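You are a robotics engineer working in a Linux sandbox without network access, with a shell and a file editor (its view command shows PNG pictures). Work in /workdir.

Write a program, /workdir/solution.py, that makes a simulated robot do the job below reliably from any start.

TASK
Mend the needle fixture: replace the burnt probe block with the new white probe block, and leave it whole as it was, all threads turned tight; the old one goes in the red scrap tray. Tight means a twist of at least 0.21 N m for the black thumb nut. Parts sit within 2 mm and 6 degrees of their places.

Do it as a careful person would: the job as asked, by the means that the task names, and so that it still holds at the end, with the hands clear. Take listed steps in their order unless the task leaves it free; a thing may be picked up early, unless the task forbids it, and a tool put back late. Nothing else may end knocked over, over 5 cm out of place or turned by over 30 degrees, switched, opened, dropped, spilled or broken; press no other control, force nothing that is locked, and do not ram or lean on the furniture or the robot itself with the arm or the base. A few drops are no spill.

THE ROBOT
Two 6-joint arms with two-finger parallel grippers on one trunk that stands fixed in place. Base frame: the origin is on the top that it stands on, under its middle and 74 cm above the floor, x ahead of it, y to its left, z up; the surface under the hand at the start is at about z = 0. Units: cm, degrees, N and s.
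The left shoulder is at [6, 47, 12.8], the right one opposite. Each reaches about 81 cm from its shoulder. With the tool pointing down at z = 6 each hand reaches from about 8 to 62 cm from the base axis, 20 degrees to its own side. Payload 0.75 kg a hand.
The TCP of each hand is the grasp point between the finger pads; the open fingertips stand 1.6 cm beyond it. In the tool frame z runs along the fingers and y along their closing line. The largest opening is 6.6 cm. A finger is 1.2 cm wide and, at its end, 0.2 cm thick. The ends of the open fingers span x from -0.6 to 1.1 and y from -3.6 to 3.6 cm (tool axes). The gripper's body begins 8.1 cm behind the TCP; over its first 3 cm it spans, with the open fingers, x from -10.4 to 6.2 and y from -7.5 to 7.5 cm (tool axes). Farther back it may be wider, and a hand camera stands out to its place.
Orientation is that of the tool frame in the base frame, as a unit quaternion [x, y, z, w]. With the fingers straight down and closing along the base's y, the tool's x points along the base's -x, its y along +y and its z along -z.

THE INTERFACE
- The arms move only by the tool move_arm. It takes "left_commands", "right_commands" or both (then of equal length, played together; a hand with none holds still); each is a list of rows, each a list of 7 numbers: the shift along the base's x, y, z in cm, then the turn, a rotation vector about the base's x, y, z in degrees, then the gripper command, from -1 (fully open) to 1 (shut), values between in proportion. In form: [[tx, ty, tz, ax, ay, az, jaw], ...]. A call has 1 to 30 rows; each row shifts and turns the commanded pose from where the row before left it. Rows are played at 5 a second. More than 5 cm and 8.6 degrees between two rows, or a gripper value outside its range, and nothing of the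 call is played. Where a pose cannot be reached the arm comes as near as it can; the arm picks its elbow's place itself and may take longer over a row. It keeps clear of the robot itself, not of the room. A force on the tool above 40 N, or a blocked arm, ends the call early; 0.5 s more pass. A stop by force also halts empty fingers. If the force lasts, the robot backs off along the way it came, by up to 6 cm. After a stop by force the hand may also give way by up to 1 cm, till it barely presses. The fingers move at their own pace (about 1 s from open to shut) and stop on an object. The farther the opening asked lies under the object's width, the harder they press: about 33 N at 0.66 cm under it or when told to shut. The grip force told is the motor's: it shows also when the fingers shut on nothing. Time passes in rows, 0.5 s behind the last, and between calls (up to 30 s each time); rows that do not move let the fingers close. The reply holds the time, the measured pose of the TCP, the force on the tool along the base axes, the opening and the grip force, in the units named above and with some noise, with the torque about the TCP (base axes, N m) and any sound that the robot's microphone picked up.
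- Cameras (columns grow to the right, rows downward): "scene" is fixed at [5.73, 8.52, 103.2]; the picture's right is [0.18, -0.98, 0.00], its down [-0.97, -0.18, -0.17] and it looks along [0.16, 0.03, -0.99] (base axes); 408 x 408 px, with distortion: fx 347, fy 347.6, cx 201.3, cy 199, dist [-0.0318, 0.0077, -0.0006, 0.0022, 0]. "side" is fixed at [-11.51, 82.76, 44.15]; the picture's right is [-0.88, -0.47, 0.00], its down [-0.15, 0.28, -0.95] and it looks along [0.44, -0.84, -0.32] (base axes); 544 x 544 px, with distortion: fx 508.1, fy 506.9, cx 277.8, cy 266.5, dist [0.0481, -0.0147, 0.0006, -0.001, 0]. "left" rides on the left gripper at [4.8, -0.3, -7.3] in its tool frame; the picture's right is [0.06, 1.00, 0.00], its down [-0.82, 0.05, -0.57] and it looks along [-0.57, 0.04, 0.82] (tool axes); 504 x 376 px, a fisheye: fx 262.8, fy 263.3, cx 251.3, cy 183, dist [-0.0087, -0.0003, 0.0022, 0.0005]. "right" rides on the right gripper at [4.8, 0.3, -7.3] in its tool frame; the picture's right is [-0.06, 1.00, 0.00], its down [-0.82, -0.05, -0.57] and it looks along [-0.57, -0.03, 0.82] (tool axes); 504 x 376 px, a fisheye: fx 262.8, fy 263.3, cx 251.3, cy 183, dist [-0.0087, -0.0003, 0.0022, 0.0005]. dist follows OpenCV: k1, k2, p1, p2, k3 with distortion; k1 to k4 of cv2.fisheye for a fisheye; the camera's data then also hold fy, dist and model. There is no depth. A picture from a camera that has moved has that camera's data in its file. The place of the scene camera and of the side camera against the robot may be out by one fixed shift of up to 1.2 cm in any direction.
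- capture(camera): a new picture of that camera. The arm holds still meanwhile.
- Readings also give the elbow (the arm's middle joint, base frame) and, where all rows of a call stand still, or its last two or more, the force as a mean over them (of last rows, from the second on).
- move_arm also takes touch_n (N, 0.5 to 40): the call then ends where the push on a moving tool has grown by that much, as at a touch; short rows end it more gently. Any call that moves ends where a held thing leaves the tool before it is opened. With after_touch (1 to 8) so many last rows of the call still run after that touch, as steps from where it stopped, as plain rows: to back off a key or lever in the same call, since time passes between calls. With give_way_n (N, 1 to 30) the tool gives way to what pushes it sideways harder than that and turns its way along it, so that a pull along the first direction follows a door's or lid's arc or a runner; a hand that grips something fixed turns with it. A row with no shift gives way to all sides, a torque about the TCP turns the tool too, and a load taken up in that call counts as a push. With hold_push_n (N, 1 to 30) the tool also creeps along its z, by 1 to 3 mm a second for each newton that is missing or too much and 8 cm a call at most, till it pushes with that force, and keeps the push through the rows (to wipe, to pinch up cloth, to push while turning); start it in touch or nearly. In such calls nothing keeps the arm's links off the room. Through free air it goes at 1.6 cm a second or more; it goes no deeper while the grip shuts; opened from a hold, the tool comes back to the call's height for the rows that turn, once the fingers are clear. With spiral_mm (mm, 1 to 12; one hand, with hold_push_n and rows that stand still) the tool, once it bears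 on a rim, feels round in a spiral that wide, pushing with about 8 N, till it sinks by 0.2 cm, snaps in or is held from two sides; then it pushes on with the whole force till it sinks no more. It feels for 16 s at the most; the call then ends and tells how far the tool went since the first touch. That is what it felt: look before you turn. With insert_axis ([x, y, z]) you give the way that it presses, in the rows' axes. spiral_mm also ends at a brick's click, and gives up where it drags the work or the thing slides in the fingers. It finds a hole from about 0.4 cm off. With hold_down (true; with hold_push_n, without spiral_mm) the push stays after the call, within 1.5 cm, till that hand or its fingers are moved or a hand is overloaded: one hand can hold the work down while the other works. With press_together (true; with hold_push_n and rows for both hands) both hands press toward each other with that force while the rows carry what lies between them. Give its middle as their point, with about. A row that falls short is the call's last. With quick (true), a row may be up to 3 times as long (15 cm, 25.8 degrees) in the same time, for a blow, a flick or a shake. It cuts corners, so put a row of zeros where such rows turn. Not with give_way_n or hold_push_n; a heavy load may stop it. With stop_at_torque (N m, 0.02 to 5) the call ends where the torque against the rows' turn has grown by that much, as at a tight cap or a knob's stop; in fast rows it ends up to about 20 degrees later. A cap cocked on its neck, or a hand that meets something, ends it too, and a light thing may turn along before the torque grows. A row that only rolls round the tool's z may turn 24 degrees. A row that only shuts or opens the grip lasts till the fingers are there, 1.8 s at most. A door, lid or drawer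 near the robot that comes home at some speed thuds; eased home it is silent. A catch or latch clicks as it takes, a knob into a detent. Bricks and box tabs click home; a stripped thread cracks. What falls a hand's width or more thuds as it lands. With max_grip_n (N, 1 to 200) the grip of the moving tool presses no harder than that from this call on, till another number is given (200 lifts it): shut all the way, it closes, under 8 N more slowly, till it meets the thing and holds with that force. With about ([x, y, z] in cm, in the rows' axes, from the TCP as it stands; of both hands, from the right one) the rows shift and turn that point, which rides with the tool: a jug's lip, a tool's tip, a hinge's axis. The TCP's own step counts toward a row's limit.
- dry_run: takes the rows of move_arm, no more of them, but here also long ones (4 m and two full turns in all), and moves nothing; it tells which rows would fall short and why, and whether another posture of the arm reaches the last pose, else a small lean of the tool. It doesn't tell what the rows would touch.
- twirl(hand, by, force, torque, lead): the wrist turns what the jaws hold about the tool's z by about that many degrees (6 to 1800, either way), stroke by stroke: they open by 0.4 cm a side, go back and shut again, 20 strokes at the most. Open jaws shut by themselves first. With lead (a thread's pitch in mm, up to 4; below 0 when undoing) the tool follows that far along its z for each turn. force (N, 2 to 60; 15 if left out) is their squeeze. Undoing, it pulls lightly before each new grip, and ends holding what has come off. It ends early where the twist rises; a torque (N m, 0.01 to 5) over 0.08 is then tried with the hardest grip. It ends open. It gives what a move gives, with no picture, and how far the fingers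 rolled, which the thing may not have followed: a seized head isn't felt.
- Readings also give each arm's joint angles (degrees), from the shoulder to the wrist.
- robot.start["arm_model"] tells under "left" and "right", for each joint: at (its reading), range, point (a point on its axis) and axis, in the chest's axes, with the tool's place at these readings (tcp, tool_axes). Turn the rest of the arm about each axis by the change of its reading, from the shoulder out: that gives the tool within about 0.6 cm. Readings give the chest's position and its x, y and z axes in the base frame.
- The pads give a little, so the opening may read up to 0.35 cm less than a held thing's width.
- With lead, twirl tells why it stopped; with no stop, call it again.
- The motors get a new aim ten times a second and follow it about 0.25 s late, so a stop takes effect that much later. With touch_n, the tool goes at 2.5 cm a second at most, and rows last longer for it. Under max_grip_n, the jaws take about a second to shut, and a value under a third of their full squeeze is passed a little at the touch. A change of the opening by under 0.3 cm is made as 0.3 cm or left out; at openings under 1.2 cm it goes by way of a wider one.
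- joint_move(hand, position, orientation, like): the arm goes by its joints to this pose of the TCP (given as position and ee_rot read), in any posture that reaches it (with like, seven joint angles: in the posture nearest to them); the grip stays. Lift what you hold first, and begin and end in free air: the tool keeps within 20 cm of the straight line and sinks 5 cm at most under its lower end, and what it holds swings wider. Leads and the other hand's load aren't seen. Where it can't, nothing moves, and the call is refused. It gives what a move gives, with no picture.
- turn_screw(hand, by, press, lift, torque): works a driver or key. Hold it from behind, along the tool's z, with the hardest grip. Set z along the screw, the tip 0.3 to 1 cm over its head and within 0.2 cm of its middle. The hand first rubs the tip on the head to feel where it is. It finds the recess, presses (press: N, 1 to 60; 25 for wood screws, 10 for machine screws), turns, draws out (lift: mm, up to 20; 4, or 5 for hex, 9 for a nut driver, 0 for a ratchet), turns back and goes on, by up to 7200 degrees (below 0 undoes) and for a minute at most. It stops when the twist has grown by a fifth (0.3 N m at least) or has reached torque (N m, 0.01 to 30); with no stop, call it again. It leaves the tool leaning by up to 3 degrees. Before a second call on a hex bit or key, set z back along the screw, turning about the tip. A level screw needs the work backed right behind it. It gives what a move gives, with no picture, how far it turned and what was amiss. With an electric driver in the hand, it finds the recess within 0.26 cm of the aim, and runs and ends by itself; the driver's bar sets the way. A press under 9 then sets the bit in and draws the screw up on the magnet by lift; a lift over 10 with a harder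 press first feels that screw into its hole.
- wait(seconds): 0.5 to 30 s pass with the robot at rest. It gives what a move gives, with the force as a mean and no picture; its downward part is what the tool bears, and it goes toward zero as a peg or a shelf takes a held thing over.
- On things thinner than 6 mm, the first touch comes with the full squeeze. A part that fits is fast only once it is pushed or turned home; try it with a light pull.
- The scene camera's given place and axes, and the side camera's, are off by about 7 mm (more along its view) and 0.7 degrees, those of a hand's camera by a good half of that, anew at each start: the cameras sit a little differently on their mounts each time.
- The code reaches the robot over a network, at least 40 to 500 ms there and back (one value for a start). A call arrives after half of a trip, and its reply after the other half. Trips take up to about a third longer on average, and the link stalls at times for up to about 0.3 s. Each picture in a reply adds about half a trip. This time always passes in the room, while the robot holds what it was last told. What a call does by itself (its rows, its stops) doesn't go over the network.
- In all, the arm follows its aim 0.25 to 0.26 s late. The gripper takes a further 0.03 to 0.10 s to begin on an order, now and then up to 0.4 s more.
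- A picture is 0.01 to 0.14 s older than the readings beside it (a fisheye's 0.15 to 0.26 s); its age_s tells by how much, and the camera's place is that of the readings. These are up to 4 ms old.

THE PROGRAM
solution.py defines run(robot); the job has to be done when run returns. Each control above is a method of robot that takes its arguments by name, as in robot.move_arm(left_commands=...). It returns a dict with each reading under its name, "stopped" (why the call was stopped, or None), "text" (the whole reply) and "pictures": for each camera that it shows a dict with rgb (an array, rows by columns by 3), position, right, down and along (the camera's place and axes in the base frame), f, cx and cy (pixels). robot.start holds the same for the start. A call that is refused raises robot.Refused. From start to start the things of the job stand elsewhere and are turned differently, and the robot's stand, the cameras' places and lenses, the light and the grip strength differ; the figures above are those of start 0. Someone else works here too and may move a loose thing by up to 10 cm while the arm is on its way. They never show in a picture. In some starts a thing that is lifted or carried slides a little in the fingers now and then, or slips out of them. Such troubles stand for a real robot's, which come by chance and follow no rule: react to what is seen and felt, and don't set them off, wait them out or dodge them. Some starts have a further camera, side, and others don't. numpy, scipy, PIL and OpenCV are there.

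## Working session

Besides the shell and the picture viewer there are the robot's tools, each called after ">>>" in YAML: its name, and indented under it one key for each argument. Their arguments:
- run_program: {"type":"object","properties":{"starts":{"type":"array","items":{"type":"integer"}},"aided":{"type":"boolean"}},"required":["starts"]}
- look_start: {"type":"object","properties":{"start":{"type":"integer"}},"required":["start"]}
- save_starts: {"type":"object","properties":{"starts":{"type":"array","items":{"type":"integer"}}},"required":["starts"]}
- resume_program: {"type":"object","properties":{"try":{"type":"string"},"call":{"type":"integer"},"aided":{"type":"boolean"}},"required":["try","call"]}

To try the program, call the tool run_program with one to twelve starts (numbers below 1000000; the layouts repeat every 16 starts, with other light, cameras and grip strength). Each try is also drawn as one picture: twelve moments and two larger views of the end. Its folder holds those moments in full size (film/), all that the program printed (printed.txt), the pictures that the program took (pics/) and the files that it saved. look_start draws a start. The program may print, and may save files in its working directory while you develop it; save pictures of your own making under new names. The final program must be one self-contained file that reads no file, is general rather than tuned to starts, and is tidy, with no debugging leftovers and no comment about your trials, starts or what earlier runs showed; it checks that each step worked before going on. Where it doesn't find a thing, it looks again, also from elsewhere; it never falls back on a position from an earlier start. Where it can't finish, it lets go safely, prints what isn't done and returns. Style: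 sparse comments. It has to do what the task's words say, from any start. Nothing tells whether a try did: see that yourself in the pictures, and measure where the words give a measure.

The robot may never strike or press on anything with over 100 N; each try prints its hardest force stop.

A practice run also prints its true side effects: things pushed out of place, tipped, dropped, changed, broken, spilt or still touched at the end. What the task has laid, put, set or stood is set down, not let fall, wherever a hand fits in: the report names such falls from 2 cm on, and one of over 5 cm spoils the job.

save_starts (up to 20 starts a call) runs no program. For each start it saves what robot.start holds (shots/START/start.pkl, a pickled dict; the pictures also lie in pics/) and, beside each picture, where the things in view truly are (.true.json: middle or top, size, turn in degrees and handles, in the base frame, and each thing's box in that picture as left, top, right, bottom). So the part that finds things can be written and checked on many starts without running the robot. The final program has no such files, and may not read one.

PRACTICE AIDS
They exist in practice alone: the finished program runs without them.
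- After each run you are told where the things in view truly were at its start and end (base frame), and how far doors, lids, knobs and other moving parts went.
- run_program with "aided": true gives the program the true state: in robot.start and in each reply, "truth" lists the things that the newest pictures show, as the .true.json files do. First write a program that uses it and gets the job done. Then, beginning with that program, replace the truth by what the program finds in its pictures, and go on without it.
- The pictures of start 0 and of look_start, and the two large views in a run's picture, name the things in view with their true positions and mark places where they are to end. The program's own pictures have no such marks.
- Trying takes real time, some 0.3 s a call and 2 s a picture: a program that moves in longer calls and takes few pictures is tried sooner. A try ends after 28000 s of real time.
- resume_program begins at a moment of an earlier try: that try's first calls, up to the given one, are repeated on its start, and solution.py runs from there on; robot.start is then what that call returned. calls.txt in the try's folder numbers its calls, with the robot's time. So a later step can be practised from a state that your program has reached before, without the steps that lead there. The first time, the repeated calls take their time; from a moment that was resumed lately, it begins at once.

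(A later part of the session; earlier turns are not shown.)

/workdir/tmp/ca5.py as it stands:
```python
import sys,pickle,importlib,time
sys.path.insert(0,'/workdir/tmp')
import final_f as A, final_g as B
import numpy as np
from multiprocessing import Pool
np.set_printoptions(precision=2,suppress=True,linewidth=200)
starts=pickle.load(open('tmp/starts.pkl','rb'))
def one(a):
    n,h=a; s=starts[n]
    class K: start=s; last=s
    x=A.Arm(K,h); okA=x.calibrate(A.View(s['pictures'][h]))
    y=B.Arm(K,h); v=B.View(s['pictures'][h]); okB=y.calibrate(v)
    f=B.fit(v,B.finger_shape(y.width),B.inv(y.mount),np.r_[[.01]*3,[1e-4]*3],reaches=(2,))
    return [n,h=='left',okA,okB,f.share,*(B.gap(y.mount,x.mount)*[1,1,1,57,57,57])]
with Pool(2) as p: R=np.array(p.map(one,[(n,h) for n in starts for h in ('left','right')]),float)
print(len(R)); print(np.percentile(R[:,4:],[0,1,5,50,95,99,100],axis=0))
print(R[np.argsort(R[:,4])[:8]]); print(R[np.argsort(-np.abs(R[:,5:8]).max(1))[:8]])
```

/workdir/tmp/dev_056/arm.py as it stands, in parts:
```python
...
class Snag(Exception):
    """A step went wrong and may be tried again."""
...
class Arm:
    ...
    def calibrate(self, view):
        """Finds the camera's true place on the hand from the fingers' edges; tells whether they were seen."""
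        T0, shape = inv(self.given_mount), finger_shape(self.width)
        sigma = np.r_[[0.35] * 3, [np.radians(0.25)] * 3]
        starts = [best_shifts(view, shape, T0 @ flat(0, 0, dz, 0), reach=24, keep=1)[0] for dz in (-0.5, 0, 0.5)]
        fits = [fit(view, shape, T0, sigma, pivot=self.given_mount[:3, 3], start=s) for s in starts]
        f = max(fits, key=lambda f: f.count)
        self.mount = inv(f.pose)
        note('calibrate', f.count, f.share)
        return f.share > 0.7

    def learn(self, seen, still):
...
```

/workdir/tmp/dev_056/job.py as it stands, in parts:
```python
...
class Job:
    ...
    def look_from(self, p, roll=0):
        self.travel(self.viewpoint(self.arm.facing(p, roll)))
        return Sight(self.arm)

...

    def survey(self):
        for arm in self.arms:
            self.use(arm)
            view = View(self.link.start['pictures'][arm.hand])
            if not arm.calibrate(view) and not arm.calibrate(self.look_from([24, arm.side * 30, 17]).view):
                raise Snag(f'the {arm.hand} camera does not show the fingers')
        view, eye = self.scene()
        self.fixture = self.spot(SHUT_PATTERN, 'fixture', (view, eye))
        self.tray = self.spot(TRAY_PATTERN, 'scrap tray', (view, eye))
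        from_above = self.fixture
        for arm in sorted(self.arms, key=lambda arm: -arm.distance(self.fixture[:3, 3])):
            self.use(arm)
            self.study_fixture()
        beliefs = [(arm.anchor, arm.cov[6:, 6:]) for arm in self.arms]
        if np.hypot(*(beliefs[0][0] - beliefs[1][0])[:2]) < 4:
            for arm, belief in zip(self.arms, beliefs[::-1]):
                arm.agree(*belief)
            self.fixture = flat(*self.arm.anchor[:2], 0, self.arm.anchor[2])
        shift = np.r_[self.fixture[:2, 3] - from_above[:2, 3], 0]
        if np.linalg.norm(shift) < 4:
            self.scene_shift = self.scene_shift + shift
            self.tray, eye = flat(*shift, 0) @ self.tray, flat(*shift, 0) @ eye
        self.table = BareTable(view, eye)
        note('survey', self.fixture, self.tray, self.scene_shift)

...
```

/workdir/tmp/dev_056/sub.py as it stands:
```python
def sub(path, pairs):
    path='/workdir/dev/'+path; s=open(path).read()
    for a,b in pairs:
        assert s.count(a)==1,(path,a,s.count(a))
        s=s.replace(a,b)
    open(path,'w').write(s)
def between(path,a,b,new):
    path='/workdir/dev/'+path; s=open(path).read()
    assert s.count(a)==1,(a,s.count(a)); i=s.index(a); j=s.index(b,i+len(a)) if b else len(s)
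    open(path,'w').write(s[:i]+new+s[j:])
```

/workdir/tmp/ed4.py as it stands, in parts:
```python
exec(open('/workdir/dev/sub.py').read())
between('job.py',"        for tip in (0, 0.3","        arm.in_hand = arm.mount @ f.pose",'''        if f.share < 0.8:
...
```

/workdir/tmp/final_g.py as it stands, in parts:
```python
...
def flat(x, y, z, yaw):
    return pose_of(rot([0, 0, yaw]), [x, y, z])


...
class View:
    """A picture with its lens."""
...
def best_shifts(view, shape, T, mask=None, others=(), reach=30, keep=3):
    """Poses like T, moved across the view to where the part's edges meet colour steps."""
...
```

```bash
cd /workdir && python3 - <<'E'
exec(open('/workdir/dev/sub.py').read())
sub('arm.py',[('''        sigma = np.r_[[0.35] * 3, [np.radians(0.25)] * 3]
        starts = [best_shifts(view, shape, T0 @ flat(0, 0, dz, 0), reach=24, keep=1)[0] for dz in (-0.5, 0, 0.5)]
''','''        sigma = np.r_[[0.8] * 3, [np.radians(0.25)] * 3]
        starts = [T for dz in np.arange(-2, 2.1, 0.5)
                  for T in best_shifts(view, shape, T0 @ flat(0, 0, dz, 0), reach=40, keep=2)]
'''),("return f.share > 0.7\n","return f.share > 0.8\n")])
sub('job.py',[('''            view = View(self.link.start['pictures'][arm.hand])
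            if not arm.calibrate(view) and not arm.calibrate(self.look_from([24, arm.side * 30, 17]).view):
                raise Snag(f'the {arm.hand} camera does not show the fingers')
''','''            if not any(arm.calibrate(view) for view in self.finger_views()):
                raise Snag(f'the {arm.hand} camera does not show the fingers')
'''),
('''    def survey(self):
''','''    def finger_views(self):
        """Yields pictures of the open fingers, each against other ground."""
        arm = self.arm
        yield View(self.link.start['pictures'][arm.hand])
        for x, y, roll in ((24, 30, 0), (26, 16, 40), (30, 42, -40)):
            yield self.look_from([x, arm.side * y, 17], arm.side * roll).view

    def survey(self):
''')])
E
python3 final.py && cp solution.py tmp/final_g.py && diff tmp/final_f.py tmp/final_g.py; OMP_NUM_THREADS=1 timeout 570 python3 tmp/ca5.py
```

```text
1880 lines
831,832c831,833
<         sigma = np.r_[[0.35] * 3, [np.radians(0.25)] * 3]
<         starts = [best_shifts(view, shape, T0 @ flat(0, 0, dz, 0), reach=24, keep=1)[0] for dz in (-0.5, 0, 0.5)]
---
>         sigma = np.r_[[0.8] * 3, [np.radians(0.25)] * 3]
>         starts = [T for dz in np.arange(-2, 2.1, 0.5)
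>                   for T in best_shifts(view, shape, T0 @ flat(0, 0, dz, 0), reach=40, keep=2)]
836c837
<         return f.share > 0.7
---
>         return f.share > 0.8
1081a1083,1089
>     def finger_views(self):
>         """Yields pictures of the open fingers, each against other ground."""
>         arm = self.arm
>         yield View(self.link.start['pictures'][arm.hand])
>         for x, y, roll in ((24, 30, 0), (26, 16, 40), (30, 42, -40)):
>             yield self.look_from([x, arm.side * y, 17], arm.side * roll).view
> 
1085,1086c1093
<             view = View(self.link.start['pictures'][arm.hand])
<             if not arm.calibrate(view) and not arm.calibrate(self.look_from([24, arm.side * 30, 17]).view):
---
>             if not any(arm.calibrate(view) for view in self.finger_views()):
408
[[ 0.87 -0.17 -0.21 -2.01 -0.11 -0.03 -0.53]
 [ 0.9  -0.   -0.   -0.   -0.02 -0.01 -0.01]
 [ 0.92 -0.   -0.   -0.   -0.01 -0.01 -0.01]
 [ 0.98 -0.    0.    0.    0.   -0.    0.  ]
 [ 1.    0.    0.    0.    0.01  0.01  0.01]
 [ 1.    0.    0.    0.    0.02  0.01  0.01]
 [ 1.    0.64  0.01  0.54  0.02  0.03  0.05]]
[[104.     0.     1.     1.     0.87  -0.    -0.    -0.    -0.     0.01   0.  ]
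 [152.     0.     1.     1.     0.87  -0.     0.     0.     0.01  -0.     0.01]
 [ 64.     1.     1.     1.     0.88  -0.    -0.     0.    -0.02  -0.01  -0.01]
 [177.     0.     1.     1.     0.89  -0.     0.     0.     0.     0.     0.  ]
 [219.     1.     1.     1.     0.9    0.     0.01  -0.     0.02   0.     0.01]
 [ 48.     1.     1.     1.     0.9   -0.    -0.    -0.    -0.     0.    -0.  ]
 [102.     1.     1.     1.     0.9   -0.    -0.     0.    -0.01  -0.    -0.  ]
 [ 54.     0.     1.     1.     0.9   -0.    -0.     0.    -0.    -0.    -0.  ]]
[[283.     1.     0.     1.     0.91   0.64  -0.03  -2.01  -0.11   0.03   0.05]
 [158.     1.     1.     1.     0.97  -0.17  -0.21   0.54  -0.06  -0.01  -0.53]
 [219.     1.     1.     1.     0.9    0.     0.01  -0.     0.02   0.     0.01]
 [123.     1.     1.     1.     0.94   0.    -0.    -0.01   0.     0.    -0.  ]
 [ 32.     1.     1.     1.     0.96  -0.     0.01   0.     0.02   0.     0.02]
 [144.     0.     1.     1.     0.98  -0.     0.    -0.     0.01   0.01  -0.  ]
 [ 48.     0.     1.     1.     0.99   0.     0.    -0.     0.01   0.    -0.  ]
 [130.     1.     1.     1.     0.97  -0.    -0.    -0.    -0.01   0.01  -0.01]]
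```

>>> run_program:
  starts: [283,292,293,294,295,296,297,298,299,300,301,302]

```text
start 283: the program ran to its end; ended at 731 s after 417 calls; force stops 0; side effects: none; picture: runs/057_start283/film.png
truly, at the start (base frame, cm): needle fixture middle [33.7, 22.3, 3.5], turned -120.0 degrees; blue probe block middle [35.9, 26.8, 3.9], turned -120.0 degrees; white probe block middle [23.5, -8.8, 2.1], turned -4.0 degrees; yellow probe block middle [30.9, 18.2, 3.9], turned -120.0 degrees; green guide plate middle [33.4, 22.5, 4.3], turned -120.0 degrees; black thumb nut middle [37.9, 30.1, 6.4], turned -120.0 degrees; black thumb nut middle [29.0, 14.9, 6.4], turned -120.0 degrees; burnt probe block middle [33.4, 22.5, 3.9], turned -120.0 degrees; red scrap tray top [31.3, 1.0, 0.4], turned -10.0 degrees; red scrap tray middle [31.3, 1.0, 1.4], turned -10.0 degrees; needle bin middle [63.5, 57.0, 3.0], turned -90.0 degrees; fixture leaflet middle [59.5, 3.6, 13.3], turned -84.0 degrees
truly, at the end (base frame, cm): needle fixture middle [33.6, 22.5, 3.5], turned -120.0 degrees; blue probe block middle [35.8, 27.0, 3.9], turned -120.0 degrees; white probe block middle [33.3, 22.6, 3.9], turned 60.0 degrees; yellow probe block middle [30.8, 18.3, 3.9], turned -120.0 degrees; green guide plate middle [33.2, 22.7, 4.3], turned -120.0 degrees; black thumb nut middle [37.7, 30.3, 6.4], turned -161.0 degrees; black thumb nut middle [28.9, 15.0, 6.4], turned -34.0 degrees; burnt probe block middle [31.4, 0.9, 2.5], turned -99.0 degrees; red scrap tray top [31.3, 1.0, 0.4], turned -10.0 degrees; needle bin middle [63.5, 57.0, 3.0], turned -90.0 degrees
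nut tightened to 0.37 N m as read
nut tightened to 0.37 N m as read
The fixture is mended.

start 292: the program ran to its end; ended at 906 s after 436 calls; force stops 0; side effects: none; picture: runs/057_start292/film.png
truly, at the start (base frame, cm): needle fixture middle [33.9, 5.7, 3.5], turned -92.0 degrees; blue probe block middle [33.8, 10.7, 3.9], turned -92.0 degrees; white probe block middle [26.6, -15.9, 2.1], turned -54.0 degrees; yellow probe block middle [33.4, 0.8, 3.9], turned -92.0 degrees; green guide plate middle [33.6, 5.8, 4.3], turned -92.0 degrees; black thumb nut middle [34.0, 14.5, 6.4], turned -92.0 degrees; black thumb nut middle [33.2, -3.0, 6.4], turned -92.0 degrees; burnt probe block middle [33.6, 5.8, 3.9], turned -92.0 degrees; red scrap tray top [19.1, -2.9, 0.4], turned 69.0 degrees; red scrap tray middle [19.1, -2.9, 1.4], turned 69.0 degrees; fixture leaflet middle [53.8, 6.8, 13.3], turned -88.0 degrees
truly, at the end (base frame, cm): needle fixture middle [33.7, 5.8, 3.5], turned -93.0 degrees; blue probe block middle [33.6, 10.8, 3.9], turned -93.0 degrees; white probe block middle [33.3, 5.8, 3.9], turned -93.0 degrees; yellow probe block middle [33.1, 0.8, 3.9], turned -93.0 degrees; green guide plate middle [33.4, 5.8, 4.3], turned -93.0 degrees; black thumb nut middle [33.8, 14.6, 6.4], turned 65.0 degrees; black thumb nut middle [32.9, -3.0, 6.4], turned 59.0 degrees; burnt probe block middle [19.1, -3.0, 2.5], turned -111.0 degrees; red scrap tray top [19.1, -2.9, 0.4], turned 69.0 degrees; needle bin middle [63.5, 47.0, 3.0], turned -90.0 degrees; red scrap tray middle [19.1, -2.9, 1.4], turned 69.0 degrees; fixture leaflet middle [53.8, 6.8, 13.3], turned -88.0 degrees
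nut tightened to 0.47 N m as read
nut tightened to 0.39 N m as read
The fixture is mended.

start 293: the program ran to its end; ended at 774 s after 437 calls; force stops 0; side effects: none; picture: runs/057_start293/film.png
truly, at the start (base frame, cm): needle fixture middle [34.2, 1.5, 3.5], turned -98.0 degrees; blue probe block middle [34.5, 6.5, 3.9], turned -98.0 degrees; white probe block middle [32.5, -21.9, 2.1], turned 46.0 degrees; yellow probe block middle [33.1, -3.4, 3.9], turned -98.0 degrees; green guide plate middle [33.8, 1.5, 4.3], turned -98.0 degrees; black thumb nut middle [35.0, 10.3, 6.4], turned -98.0 degrees; black thumb nut middle [32.6, -7.2, 6.4], turned -98.0 degrees; burnt probe block middle [33.8, 1.5, 3.9], turned -98.0 degrees; red scrap tray top [15.9, -15.3, 0.4], turned -125.0 degrees; fixture leaflet middle [54.7, -8.0, 13.3], turned -89.0 degrees; red scrap tray middle [15.9, -15.3, 1.4], turned -125.0 degrees; needle bin middle [58.5, 42.0, 3.0], turned -90.0 degrees
truly, at the end (base frame, cm): needle fixture middle [33.8, 1.6, 3.5], turned -96.0 degrees; blue probe block middle [34.0, 6.7, 3.9], turned -96.0 degrees; white probe block middle [33.5, 1.7, 3.9], turned 84.0 degrees; yellow probe block middle [32.9, -3.3, 3.9], turned -96.0 degrees; green guide plate middle [33.5, 1.8, 4.3], turned -96.0 degrees; black thumb nut middle [34.4, 10.4, 6.4], turned 97.0 degrees; black thumb nut middle [32.5, -7.1, 6.4], turned 40.0 degrees; burnt probe block middle [16.0, -15.7, 2.5], turned -35.0 degrees; red scrap tray top [15.9, -15.3, 0.4], turned -125.0 degrees; needle bin middle [58.5, 42.0, 3.0], turned -90.0 degrees; red scrap tray middle [15.9, -15.3, 1.4], turned -125.0 degrees; fixture leaflet middle [54.7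, -8.0, 13.3], turned -89.0 degrees
nut tightened to 0.43 N m as read
nut tightened to 0.45 N m as read
The fixture is mended.

start 294: the program ran to its end; ended at 781 s after 485 calls; force stops 0; side effects: none; picture: runs/057_start294/film.png
truly, at the start (base frame, cm): needle fixture middle [22.2, 13.4, 3.5], turned -104.0 degrees; blue probe block middle [23.0, 18.3, 3.9], turned -104.0 degrees; white probe block middle [26.6, -12.3, 2.1], turned 66.0 degrees; yellow probe block middle [20.6, 8.6, 3.9], turned -104.0 degrees; green guide plate middle [21.8, 13.5, 4.3], turned -104.0 degrees; black thumb nut middle [23.9, 22.0, 6.4], turned -104.0 degrees; black thumb nut middle [19.8, 4.9, 6.4], turned -104.0 degrees; burnt probe block middle [21.8, 13.5, 3.9], turned -104.0 degrees; red scrap tray top [10.0, -13.9, 0.4], turned 94.0 degrees; fixture leaflet middle [46.1, -9.7, 13.3], turned -78.0 degrees; red scrap tray middle [10.0, -13.9, 1.4], turned 94.0 degrees; needle bin middle [58.5, 47.0, 3.0], turned -90.0 degrees
truly, at the end (base frame, cm): needle fixture middle [21.8, 13.7, 3.5], turned -104.0 degrees; blue probe block middle [22.6, 18.6, 3.9], turned -104.0 degrees; white probe block middle [21.4, 13.7, 3.9], turned 76.0 degrees; yellow probe block middle [20.2, 8.9, 3.9], turned -104.0 degrees; green guide plate middle [21.5, 13.7, 4.3], turned -104.0 degrees; black thumb nut middle [23.6, 22.3, 6.4], turned 159.0 degrees; black thumb nut middle [19.3, 5.2, 6.4], turned -38.0 degrees; burnt probe block middle [9.6, -14.0, 2.5], turned -176.0 degrees; red scrap tray top [10.0, -13.8, 0.4], turned 94.0 degrees; needle bin middle [58.5, 47.0, 3.0], turned -90.0 degrees; fixture leaflet middle [46.1, -9.7, 13.3],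 turned -78.0 degrees; red scrap tray middle [10.0, -13.8, 1.4], turned 94.0 degrees
nut tightened to 0.46 N m as read
nut tightened to 0.43 N m as read
The fixture is mended.

start 295: the program ran to its end; ended at 763 s after 422 calls; force stops 0; side effects: none; picture: runs/057_start295/film.png
truly, at the start (base frame, cm): needle fixture middle [36.6, 2.5, 3.5], turned -85.0 degrees; blue probe block middle [35.8, 7.4, 3.9], turned -85.0 degrees; white probe block middle [26.5, -13.2, 2.1], turned 135.0 degrees; yellow probe block middle [36.7, -2.5, 3.9], turned -85.0 degrees; green guide plate middle [36.3, 2.5, 4.3], turned -85.0 degrees; black thumb nut middle [35.4, 11.2, 6.4], turned -85.0 degrees; black thumb nut middle [37.1, -6.3, 6.4], turned -85.0 degrees; burnt probe block middle [36.3, 2.5, 3.9], turned -85.0 degrees; red scrap tray top [14.3, 0.5, 0.4], turned -13.0 degrees; red scrap tray middle [14.3, 0.5, 1.4], turned -13.0 degrees; fixture leaflet middle [60.1, -8.8, 13.3], turned -89.0 degrees
truly, at the end (base frame, cm): needle fixture middle [36.6, 2.5, 3.5], turned -85.0 degrees; blue probe block middle [35.8, 7.5, 3.9], turned -85.0 degrees; white probe block middle [36.2, 2.5, 3.9], turned 95.0 degrees; yellow probe block middle [36.7, -2.5, 3.9], turned -85.0 degrees; green guide plate middle [36.2, 2.5, 4.3], turned -85.0 degrees; black thumb nut middle [35.4, 11.3, 6.4], turned 71.0 degrees; black thumb nut middle [37.0, -6.3, 6.4], turned 48.0 degrees; burnt probe block middle [15.3, 0.4, 2.5], turned -13.0 degrees; red scrap tray top [14.3, 0.5, 0.4], turned -13.0 degrees; needle bin middle [63.5, 52.0, 3.0], turned -90.0 degrees
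nut tightened to 0.39 N m as read
nut tightened to 0.40 N m as read
The fixture is mended.

start 296: the program ran to its end; ended at 720 s after 416 calls; force stops 0; side effects: none; picture: runs/057_start296/film.png
truly, at the start (base frame, cm): needle fixture middle [35.8, 15.1, 3.5], turned -102.0 degrees; blue probe block middle [36.5, 20.1, 3.9], turned -102.0 degrees; white probe block middle [20.4, -5.5, 2.1], turned -49.0 degrees; yellow probe block middle [34.3, 10.3, 3.9], turned -102.0 degrees; green guide plate middle [35.4, 15.2, 4.3], turned -102.0 degrees; black thumb nut middle [37.3, 23.8, 6.4], turned -102.0 degrees; black thumb nut middle [33.5, 6.6, 6.4], turned -102.0 degrees; burnt probe block middle [35.4, 15.2, 3.9], turned -102.0 degrees; red scrap tray top [15.8, 8.2, 0.4], turned 94.0 degrees; red scrap tray middle [15.8, 8.2, 1.4], turned 94.0 degrees; fixture leaflet middle [56.9, 6.4, 13.3], turned -85.0 degrees
truly, at the end (base frame, cm): needle fixture middle [35.9, 15.2, 3.5], turned -104.0 degrees; blue probe block middle [36.7, 20.1, 3.9], turned -104.0 degrees; white probe block middle [35.6, 15.3, 3.9], turned -104.0 degrees; yellow probe block middle [34.4, 10.4, 3.9], turned -104.0 degrees; green guide plate middle [35.5, 15.3, 4.3], turned -103.0 degrees; black thumb nut middle [37.6, 23.8, 6.4], turned 83.0 degrees; black thumb nut middle [33.5, 6.7, 6.4], turned -114.0 degrees; burnt probe block middle [15.7, 8.2, 2.5], turned -86.0 degrees; red scrap tray top [15.8, 8.2, 0.4], turned 94.0 degrees; red scrap tray middle [15.8, 8.2, 1.4], turned 94.0 degrees
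the white block is not where it was
nut tightened to 0.42 N m as read
nut tightened to 0.37 N m as read
The fixture is mended.

start 297: the program ran to its end; ended at 842 s after 453 calls; force stops 0; side effects: none; picture: runs/057_start297/film.png
truly, at the start (base frame, cm): needle fixture middle [27.1, 15.4, 3.5], turned -56.0 degrees; blue probe block middle [24.0, 19.4, 3.9], turned -56.0 degrees; white probe block middle [27.7, -7.4, 2.1], turned -104.0 degrees; yellow probe block middle [29.6, 11.1, 3.9], turned -56.0 degrees; green guide plate middle [26.8, 15.2, 4.3], turned -56.0 degrees; black thumb nut middle [21.9, 22.5, 6.4], turned -56.0 degrees; black thumb nut middle [31.8, 7.9, 6.4], turned -56.0 degrees; burnt probe block middle [26.8, 15.2, 3.9], turned -56.0 degrees; red scrap tray top [15.5, -12.6, 0.4], turned -141.0 degrees; red scrap tray middle [15.5, -12.6, 1.4], turned -141.0 degrees; fixture leaflet middle [51.7, 8.4, 13.3], turned -94.0 degrees; needle bin middle [58.5, 57.0, 3.0], turned -90.0 degrees
truly, at the end (base frame, cm): needle fixture middle [26.8, 15.5, 3.5], turned -57.0 degrees; blue probe block middle [23.8, 19.5, 3.9], turned -57.0 degrees; white probe block middle [26.5, 15.3, 3.9], turned -57.0 degrees; yellow probe block middle [29.3, 11.1, 3.9], turned -57.0 degrees; green guide plate middle [26.6, 15.3, 4.3], turned -57.0 degrees; black thumb nut middle [21.7, 22.7, 6.4], turned 121.0 degrees; black thumb nut middle [31.4, 8.0, 6.4], turned 52.0 degrees; burnt probe block middle [15.6, -12.6, 2.5], turned -51.0 degrees; red scrap tray top [15.5, -12.6, 0.4], turned -141.0 degrees; red scrap tray middle [15.5, -12.6, 1.4], turned -141.0 degrees; needle bin middle [58.5, 57.0, 3.0], turned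 -90.0 degrees; fixture leaflet middle [51.7, 8.4, 13.3], turned -94.0 degrees
nut tightened to 0.37 N m as read
nut tightened to 0.43 N m as read
The fixture is mended.

start 298: the program ran to its end; ended at 844 s after 467 calls; force stops 0; side effects: none; picture: runs/057_start298/film.png
truly, at the start (base frame, cm): needle fixture middle [35.7, 10.3, 3.5], turned -92.0 degrees; blue probe block middle [35.6, 15.3, 3.9], turned -92.0 degrees; white probe block middle [11.8, -27.7, 2.1], turned -170.0 degrees; yellow probe block middle [35.2, 5.3, 3.9], turned -92.0 degrees; green guide plate middle [35.4, 10.3, 4.3], turned -92.0 degrees; black thumb nut middle [35.8, 19.1, 6.4], turned -92.0 degrees; black thumb nut middle [35.0, 1.5, 6.4], turned -92.0 degrees; burnt probe block middle [35.4, 10.3, 3.9], turned -92.0 degrees; red scrap tray top [26.7, -16.2, 0.4], turned -9.0 degrees; red scrap tray middle [26.7, -16.2, 1.4], turned -9.0 degrees; fixture leaflet middle [55.0, 4.6, 13.3], turned -85.0 degrees
truly, at the end (base frame, cm): needle fixture middle [35.7, 10.3, 3.5], turned -92.0 degrees; blue probe block middle [35.5, 15.3, 3.9], turned -92.0 degrees; white probe block middle [35.3, 10.4, 3.9], turned 87.0 degrees; yellow probe block middle [35.1, 5.4, 3.9], turned -92.0 degrees; green guide plate middle [35.3, 10.3, 4.3], turned -92.0 degrees; black thumb nut middle [35.7, 19.1, 6.4], turned 50.0 degrees; black thumb nut middle [34.9, 1.6, 6.4], turned -99.0 degrees; burnt probe block middle [26.7, -16.0, 2.5], turned -98.0 degrees; red scrap tray top [26.7, -16.2, 0.4], turned -9.0 degrees; red scrap tray middle [26.7, -16.2, 1.4], turned -9.0 degrees; needle bin middle [63.5, 47.0, 3.0], turned -90.0 degrees
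nut tightened to 0.40 N m as read
nut tightened to 0.39 N m as read
The fixture is mended.

start 299: the program ran to its end; ended at 835 s after 455 calls; force stops 0; side effects: none; picture: runs/057_start299/film.png
truly, at the start (base frame, cm): needle fixture middle [33.7, 22.3, 3.5], turned -120.0 degrees; blue probe block middle [35.9, 26.8, 3.9], turned -120.0 degrees; white probe block middle [23.5, -8.8, 2.1], turned -4.0 degrees; yellow probe block middle [30.9, 18.2, 3.9], turned -120.0 degrees; green guide plate middle [33.4, 22.5, 4.3], turned -120.0 degrees; black thumb nut middle [37.9, 30.1, 6.4], turned -120.0 degrees; black thumb nut middle [29.0, 14.9, 6.4], turned -120.0 degrees; burnt probe block middle [33.4, 22.5, 3.9], turned -120.0 degrees; red scrap tray top [31.3, 1.0, 0.4], turned -10.0 degrees; red scrap tray middle [31.3, 1.0, 1.4], turned -10.0 degrees; fixture leaflet middle [59.5, 3.6, 13.3], turned -84.0 degrees; needle bin middle [63.5, 57.0, 3.0], turned -90.0 degrees
truly, at the end (base frame, cm): needle fixture middle [33.5, 22.5, 3.5], turned -121.0 degrees; blue probe block middle [35.7, 26.9, 3.9], turned -121.0 degrees; white probe block middle [33.2, 22.7, 3.9], turned 59.0 degrees; yellow probe block middle [30.6, 18.4, 3.9], turned -121.0 degrees; green guide plate middle [33.1, 22.6, 4.3], turned -121.0 degrees; black thumb nut middle [37.7, 30.2, 6.4], turned -179.0 degrees; black thumb nut middle [28.6, 15.1, 6.4], turned -161.0 degrees; burnt probe block middle [31.2, 1.0, 2.5], turned -100.0 degrees; red scrap tray top [31.3, 1.0, 0.4], turned -10.0 degrees; needle bin middle [63.5, 57.0, 3.0], turned -90.0 degrees; red scrap tray middle [31.3, 1.0, 1.4], turned -10.0 degrees
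nut tightened to 0.44 N m as read
nut tightened to 0.38 N m as read
The fixture is mended.

start 300: the program ran to its end; ended at 761 s after 415 calls; force stops 0; side effects: none; picture: runs/057_start300/film.png
truly, at the start (base frame, cm): needle fixture middle [38.0, 10.9, 3.5], turned -80.0 degrees; blue probe block middle [36.8, 15.7, 3.9], turned -80.0 degrees; white probe block middle [25.2, -6.4, 2.1], turned 119.0 degrees; yellow probe block middle [38.5, 5.9, 3.9], turned -80.0 degrees; green guide plate middle [37.7, 10.8, 4.3], turned -80.0 degrees; black thumb nut middle [36.2, 19.5, 6.4], turned -80.0 degrees; black thumb nut middle [39.2, 2.1, 6.4], turned -80.0 degrees; burnt probe block middle [37.7, 10.8, 3.9], turned -80.0 degrees; red scrap tray top [19.5, 12.5, 0.4], turned 60.0 degrees; fixture leaflet middle [60.1, -2.8, 13.3], turned -85.0 degrees; red scrap tray middle [19.5, 12.5, 1.4], turned 60.0 degrees; needle bin middle [63.5, 57.0, 3.0], turned -90.0 degrees
truly, at the end (base frame, cm): needle fixture middle [37.5, 10.8, 3.5], turned -79.0 degrees; blue probe block middle [36.3, 15.7, 3.9], turned -79.0 degrees; white probe block middle [37.2, 10.8, 3.9], turned 100.0 degrees; yellow probe block middle [38.1, 5.8, 3.9], turned -79.0 degrees; green guide plate middle [37.2, 10.7, 4.3], turned -80.0 degrees; black thumb nut middle [35.6, 19.4, 6.4], turned 80.0 degrees; black thumb nut middle [38.8, 2.1, 6.4], turned -101.0 degrees; burnt probe block middle [19.7, 12.9, 2.5], turned -120.0 degrees; red scrap tray top [19.5, 12.4, 0.4], turned 60.0 degrees; red scrap tray middle [19.5, 12.4, 1.4], turned 60.0 degrees; needle bin middle [63.5, 57.0, 3.0], turned -90.0 degrees
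nut tightened to 0.40 N m as read
nut tightened to 0.38 N m as read
The fixture is mended.

start 301: the program ran to its end; ended at 899 s after 459 calls; force stops 0; side effects: none; picture: runs/057_start301/film.png
truly, at the start (base frame, cm): needle fixture middle [28.4, 8.3, 3.5], turned -135.0 degrees; blue probe block middle [31.7, 12.1, 3.9], turned -135.0 degrees; white probe block middle [17.3, -24.1, 2.1], turned -89.0 degrees; yellow probe block middle [24.5, 5.1, 3.9], turned -135.0 degrees; green guide plate middle [28.1, 8.6, 4.3], turned -135.0 degrees; black thumb nut middle [34.4, 14.8, 6.4], turned -135.0 degrees; black thumb nut middle [21.8, 2.4, 6.4], turned -135.0 degrees; burnt probe block middle [28.1, 8.6, 3.9], turned -135.0 degrees; red scrap tray top [34.5, -15.7, 0.4], turned 95.0 degrees; red scrap tray middle [34.5, -15.7, 1.4], turned 95.0 degrees; fixture leaflet middle [53.7, -0.3, 13.3], turned -93.0 degrees
truly, at the end (base frame, cm): needle fixture middle [28.2, 8.6, 3.5], turned -135.0 degrees; blue probe block middle [31.5, 12.4, 3.9], turned -135.0 degrees; white probe block middle [28.0, 8.9, 3.9], turned -135.0 degrees; yellow probe block middle [24.5, 5.3, 3.9], turned -135.0 degrees; green guide plate middle [28.0, 8.8, 4.3], turned -135.0 degrees; black thumb nut middle [34.2, 15.1, 6.4], turned 95.0 degrees; black thumb nut middle [21.8, 2.6, 6.4], turned -149.0 degrees; burnt probe block middle [34.6, -15.6, 2.5], turned 96.0 degrees; red scrap tray top [34.5, -15.7, 0.4], turned 95.0 degrees; red scrap tray middle [34.5, -15.7, 1.4], turned 95.0 degrees; needle bin middle [58.5, 47.0, 3.0], turned -90.0 degrees
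nut tightened to 0.37 N m as read
nut tightened to 0.40 N m as read
The fixture is mended.

start 302: the program ran to its end; ended at 890 s after 447 calls; force stops 0; side effects: none; picture: runs/057_start302/film.png
truly, at the start (base frame, cm): needle fixture middle [28.9, 15.3, 3.5], turned -131.0 degrees; blue probe block middle [31.9, 19.3, 3.9], turned -131.0 degrees; white probe block middle [26.5, -18.7, 2.1], turned -132.0 degrees; yellow probe block middle [25.4, 11.7, 3.9], turned -131.0 degrees; green guide plate middle [28.7, 15.5, 4.3], turned -131.0 degrees; black thumb nut middle [34.4, 22.2, 6.4], turned -131.0 degrees; black thumb nut middle [22.9, 8.8, 6.4], turned -131.0 degrees; burnt probe block middle [28.7, 15.5, 3.9], turned -131.0 degrees; red scrap tray top [10.3, -16.3, 0.4], turned 69.0 degrees; fixture leaflet middle [53.6, 4.3, 13.3], turned -84.0 degrees; red scrap tray middle [10.3, -16.3, 1.4], turned 69.0 degrees
truly, at the end (base frame, cm): needle fixture middle [28.7, 15.6, 3.5], turned -129.0 degrees; blue probe block middle [31.6, 19.6, 3.9], turned -129.0 degrees; white probe block middle [28.4, 15.8, 3.9], turned -129.0 degrees; yellow probe block middle [25.3, 11.9, 3.9], turned -129.0 degrees; green guide plate middle [28.5, 15.8, 4.3], turned -130.0 degrees; black thumb nut middle [34.0, 22.6, 6.4], turned 175.0 degrees; black thumb nut middle [22.9, 9.0, 6.4], turned 174.0 degrees; burnt probe block middle [10.2, -16.7, 2.5], turned -111.0 degrees; red scrap tray top [10.3, -16.3, 0.4], turned 69.0 degrees; red scrap tray middle [10.3, -16.3, 1.4], turned 69.0 degrees
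nut tightened to 0.42 N m as read
nut tightened to 0.40 N m as read
The fixture is mended.
```

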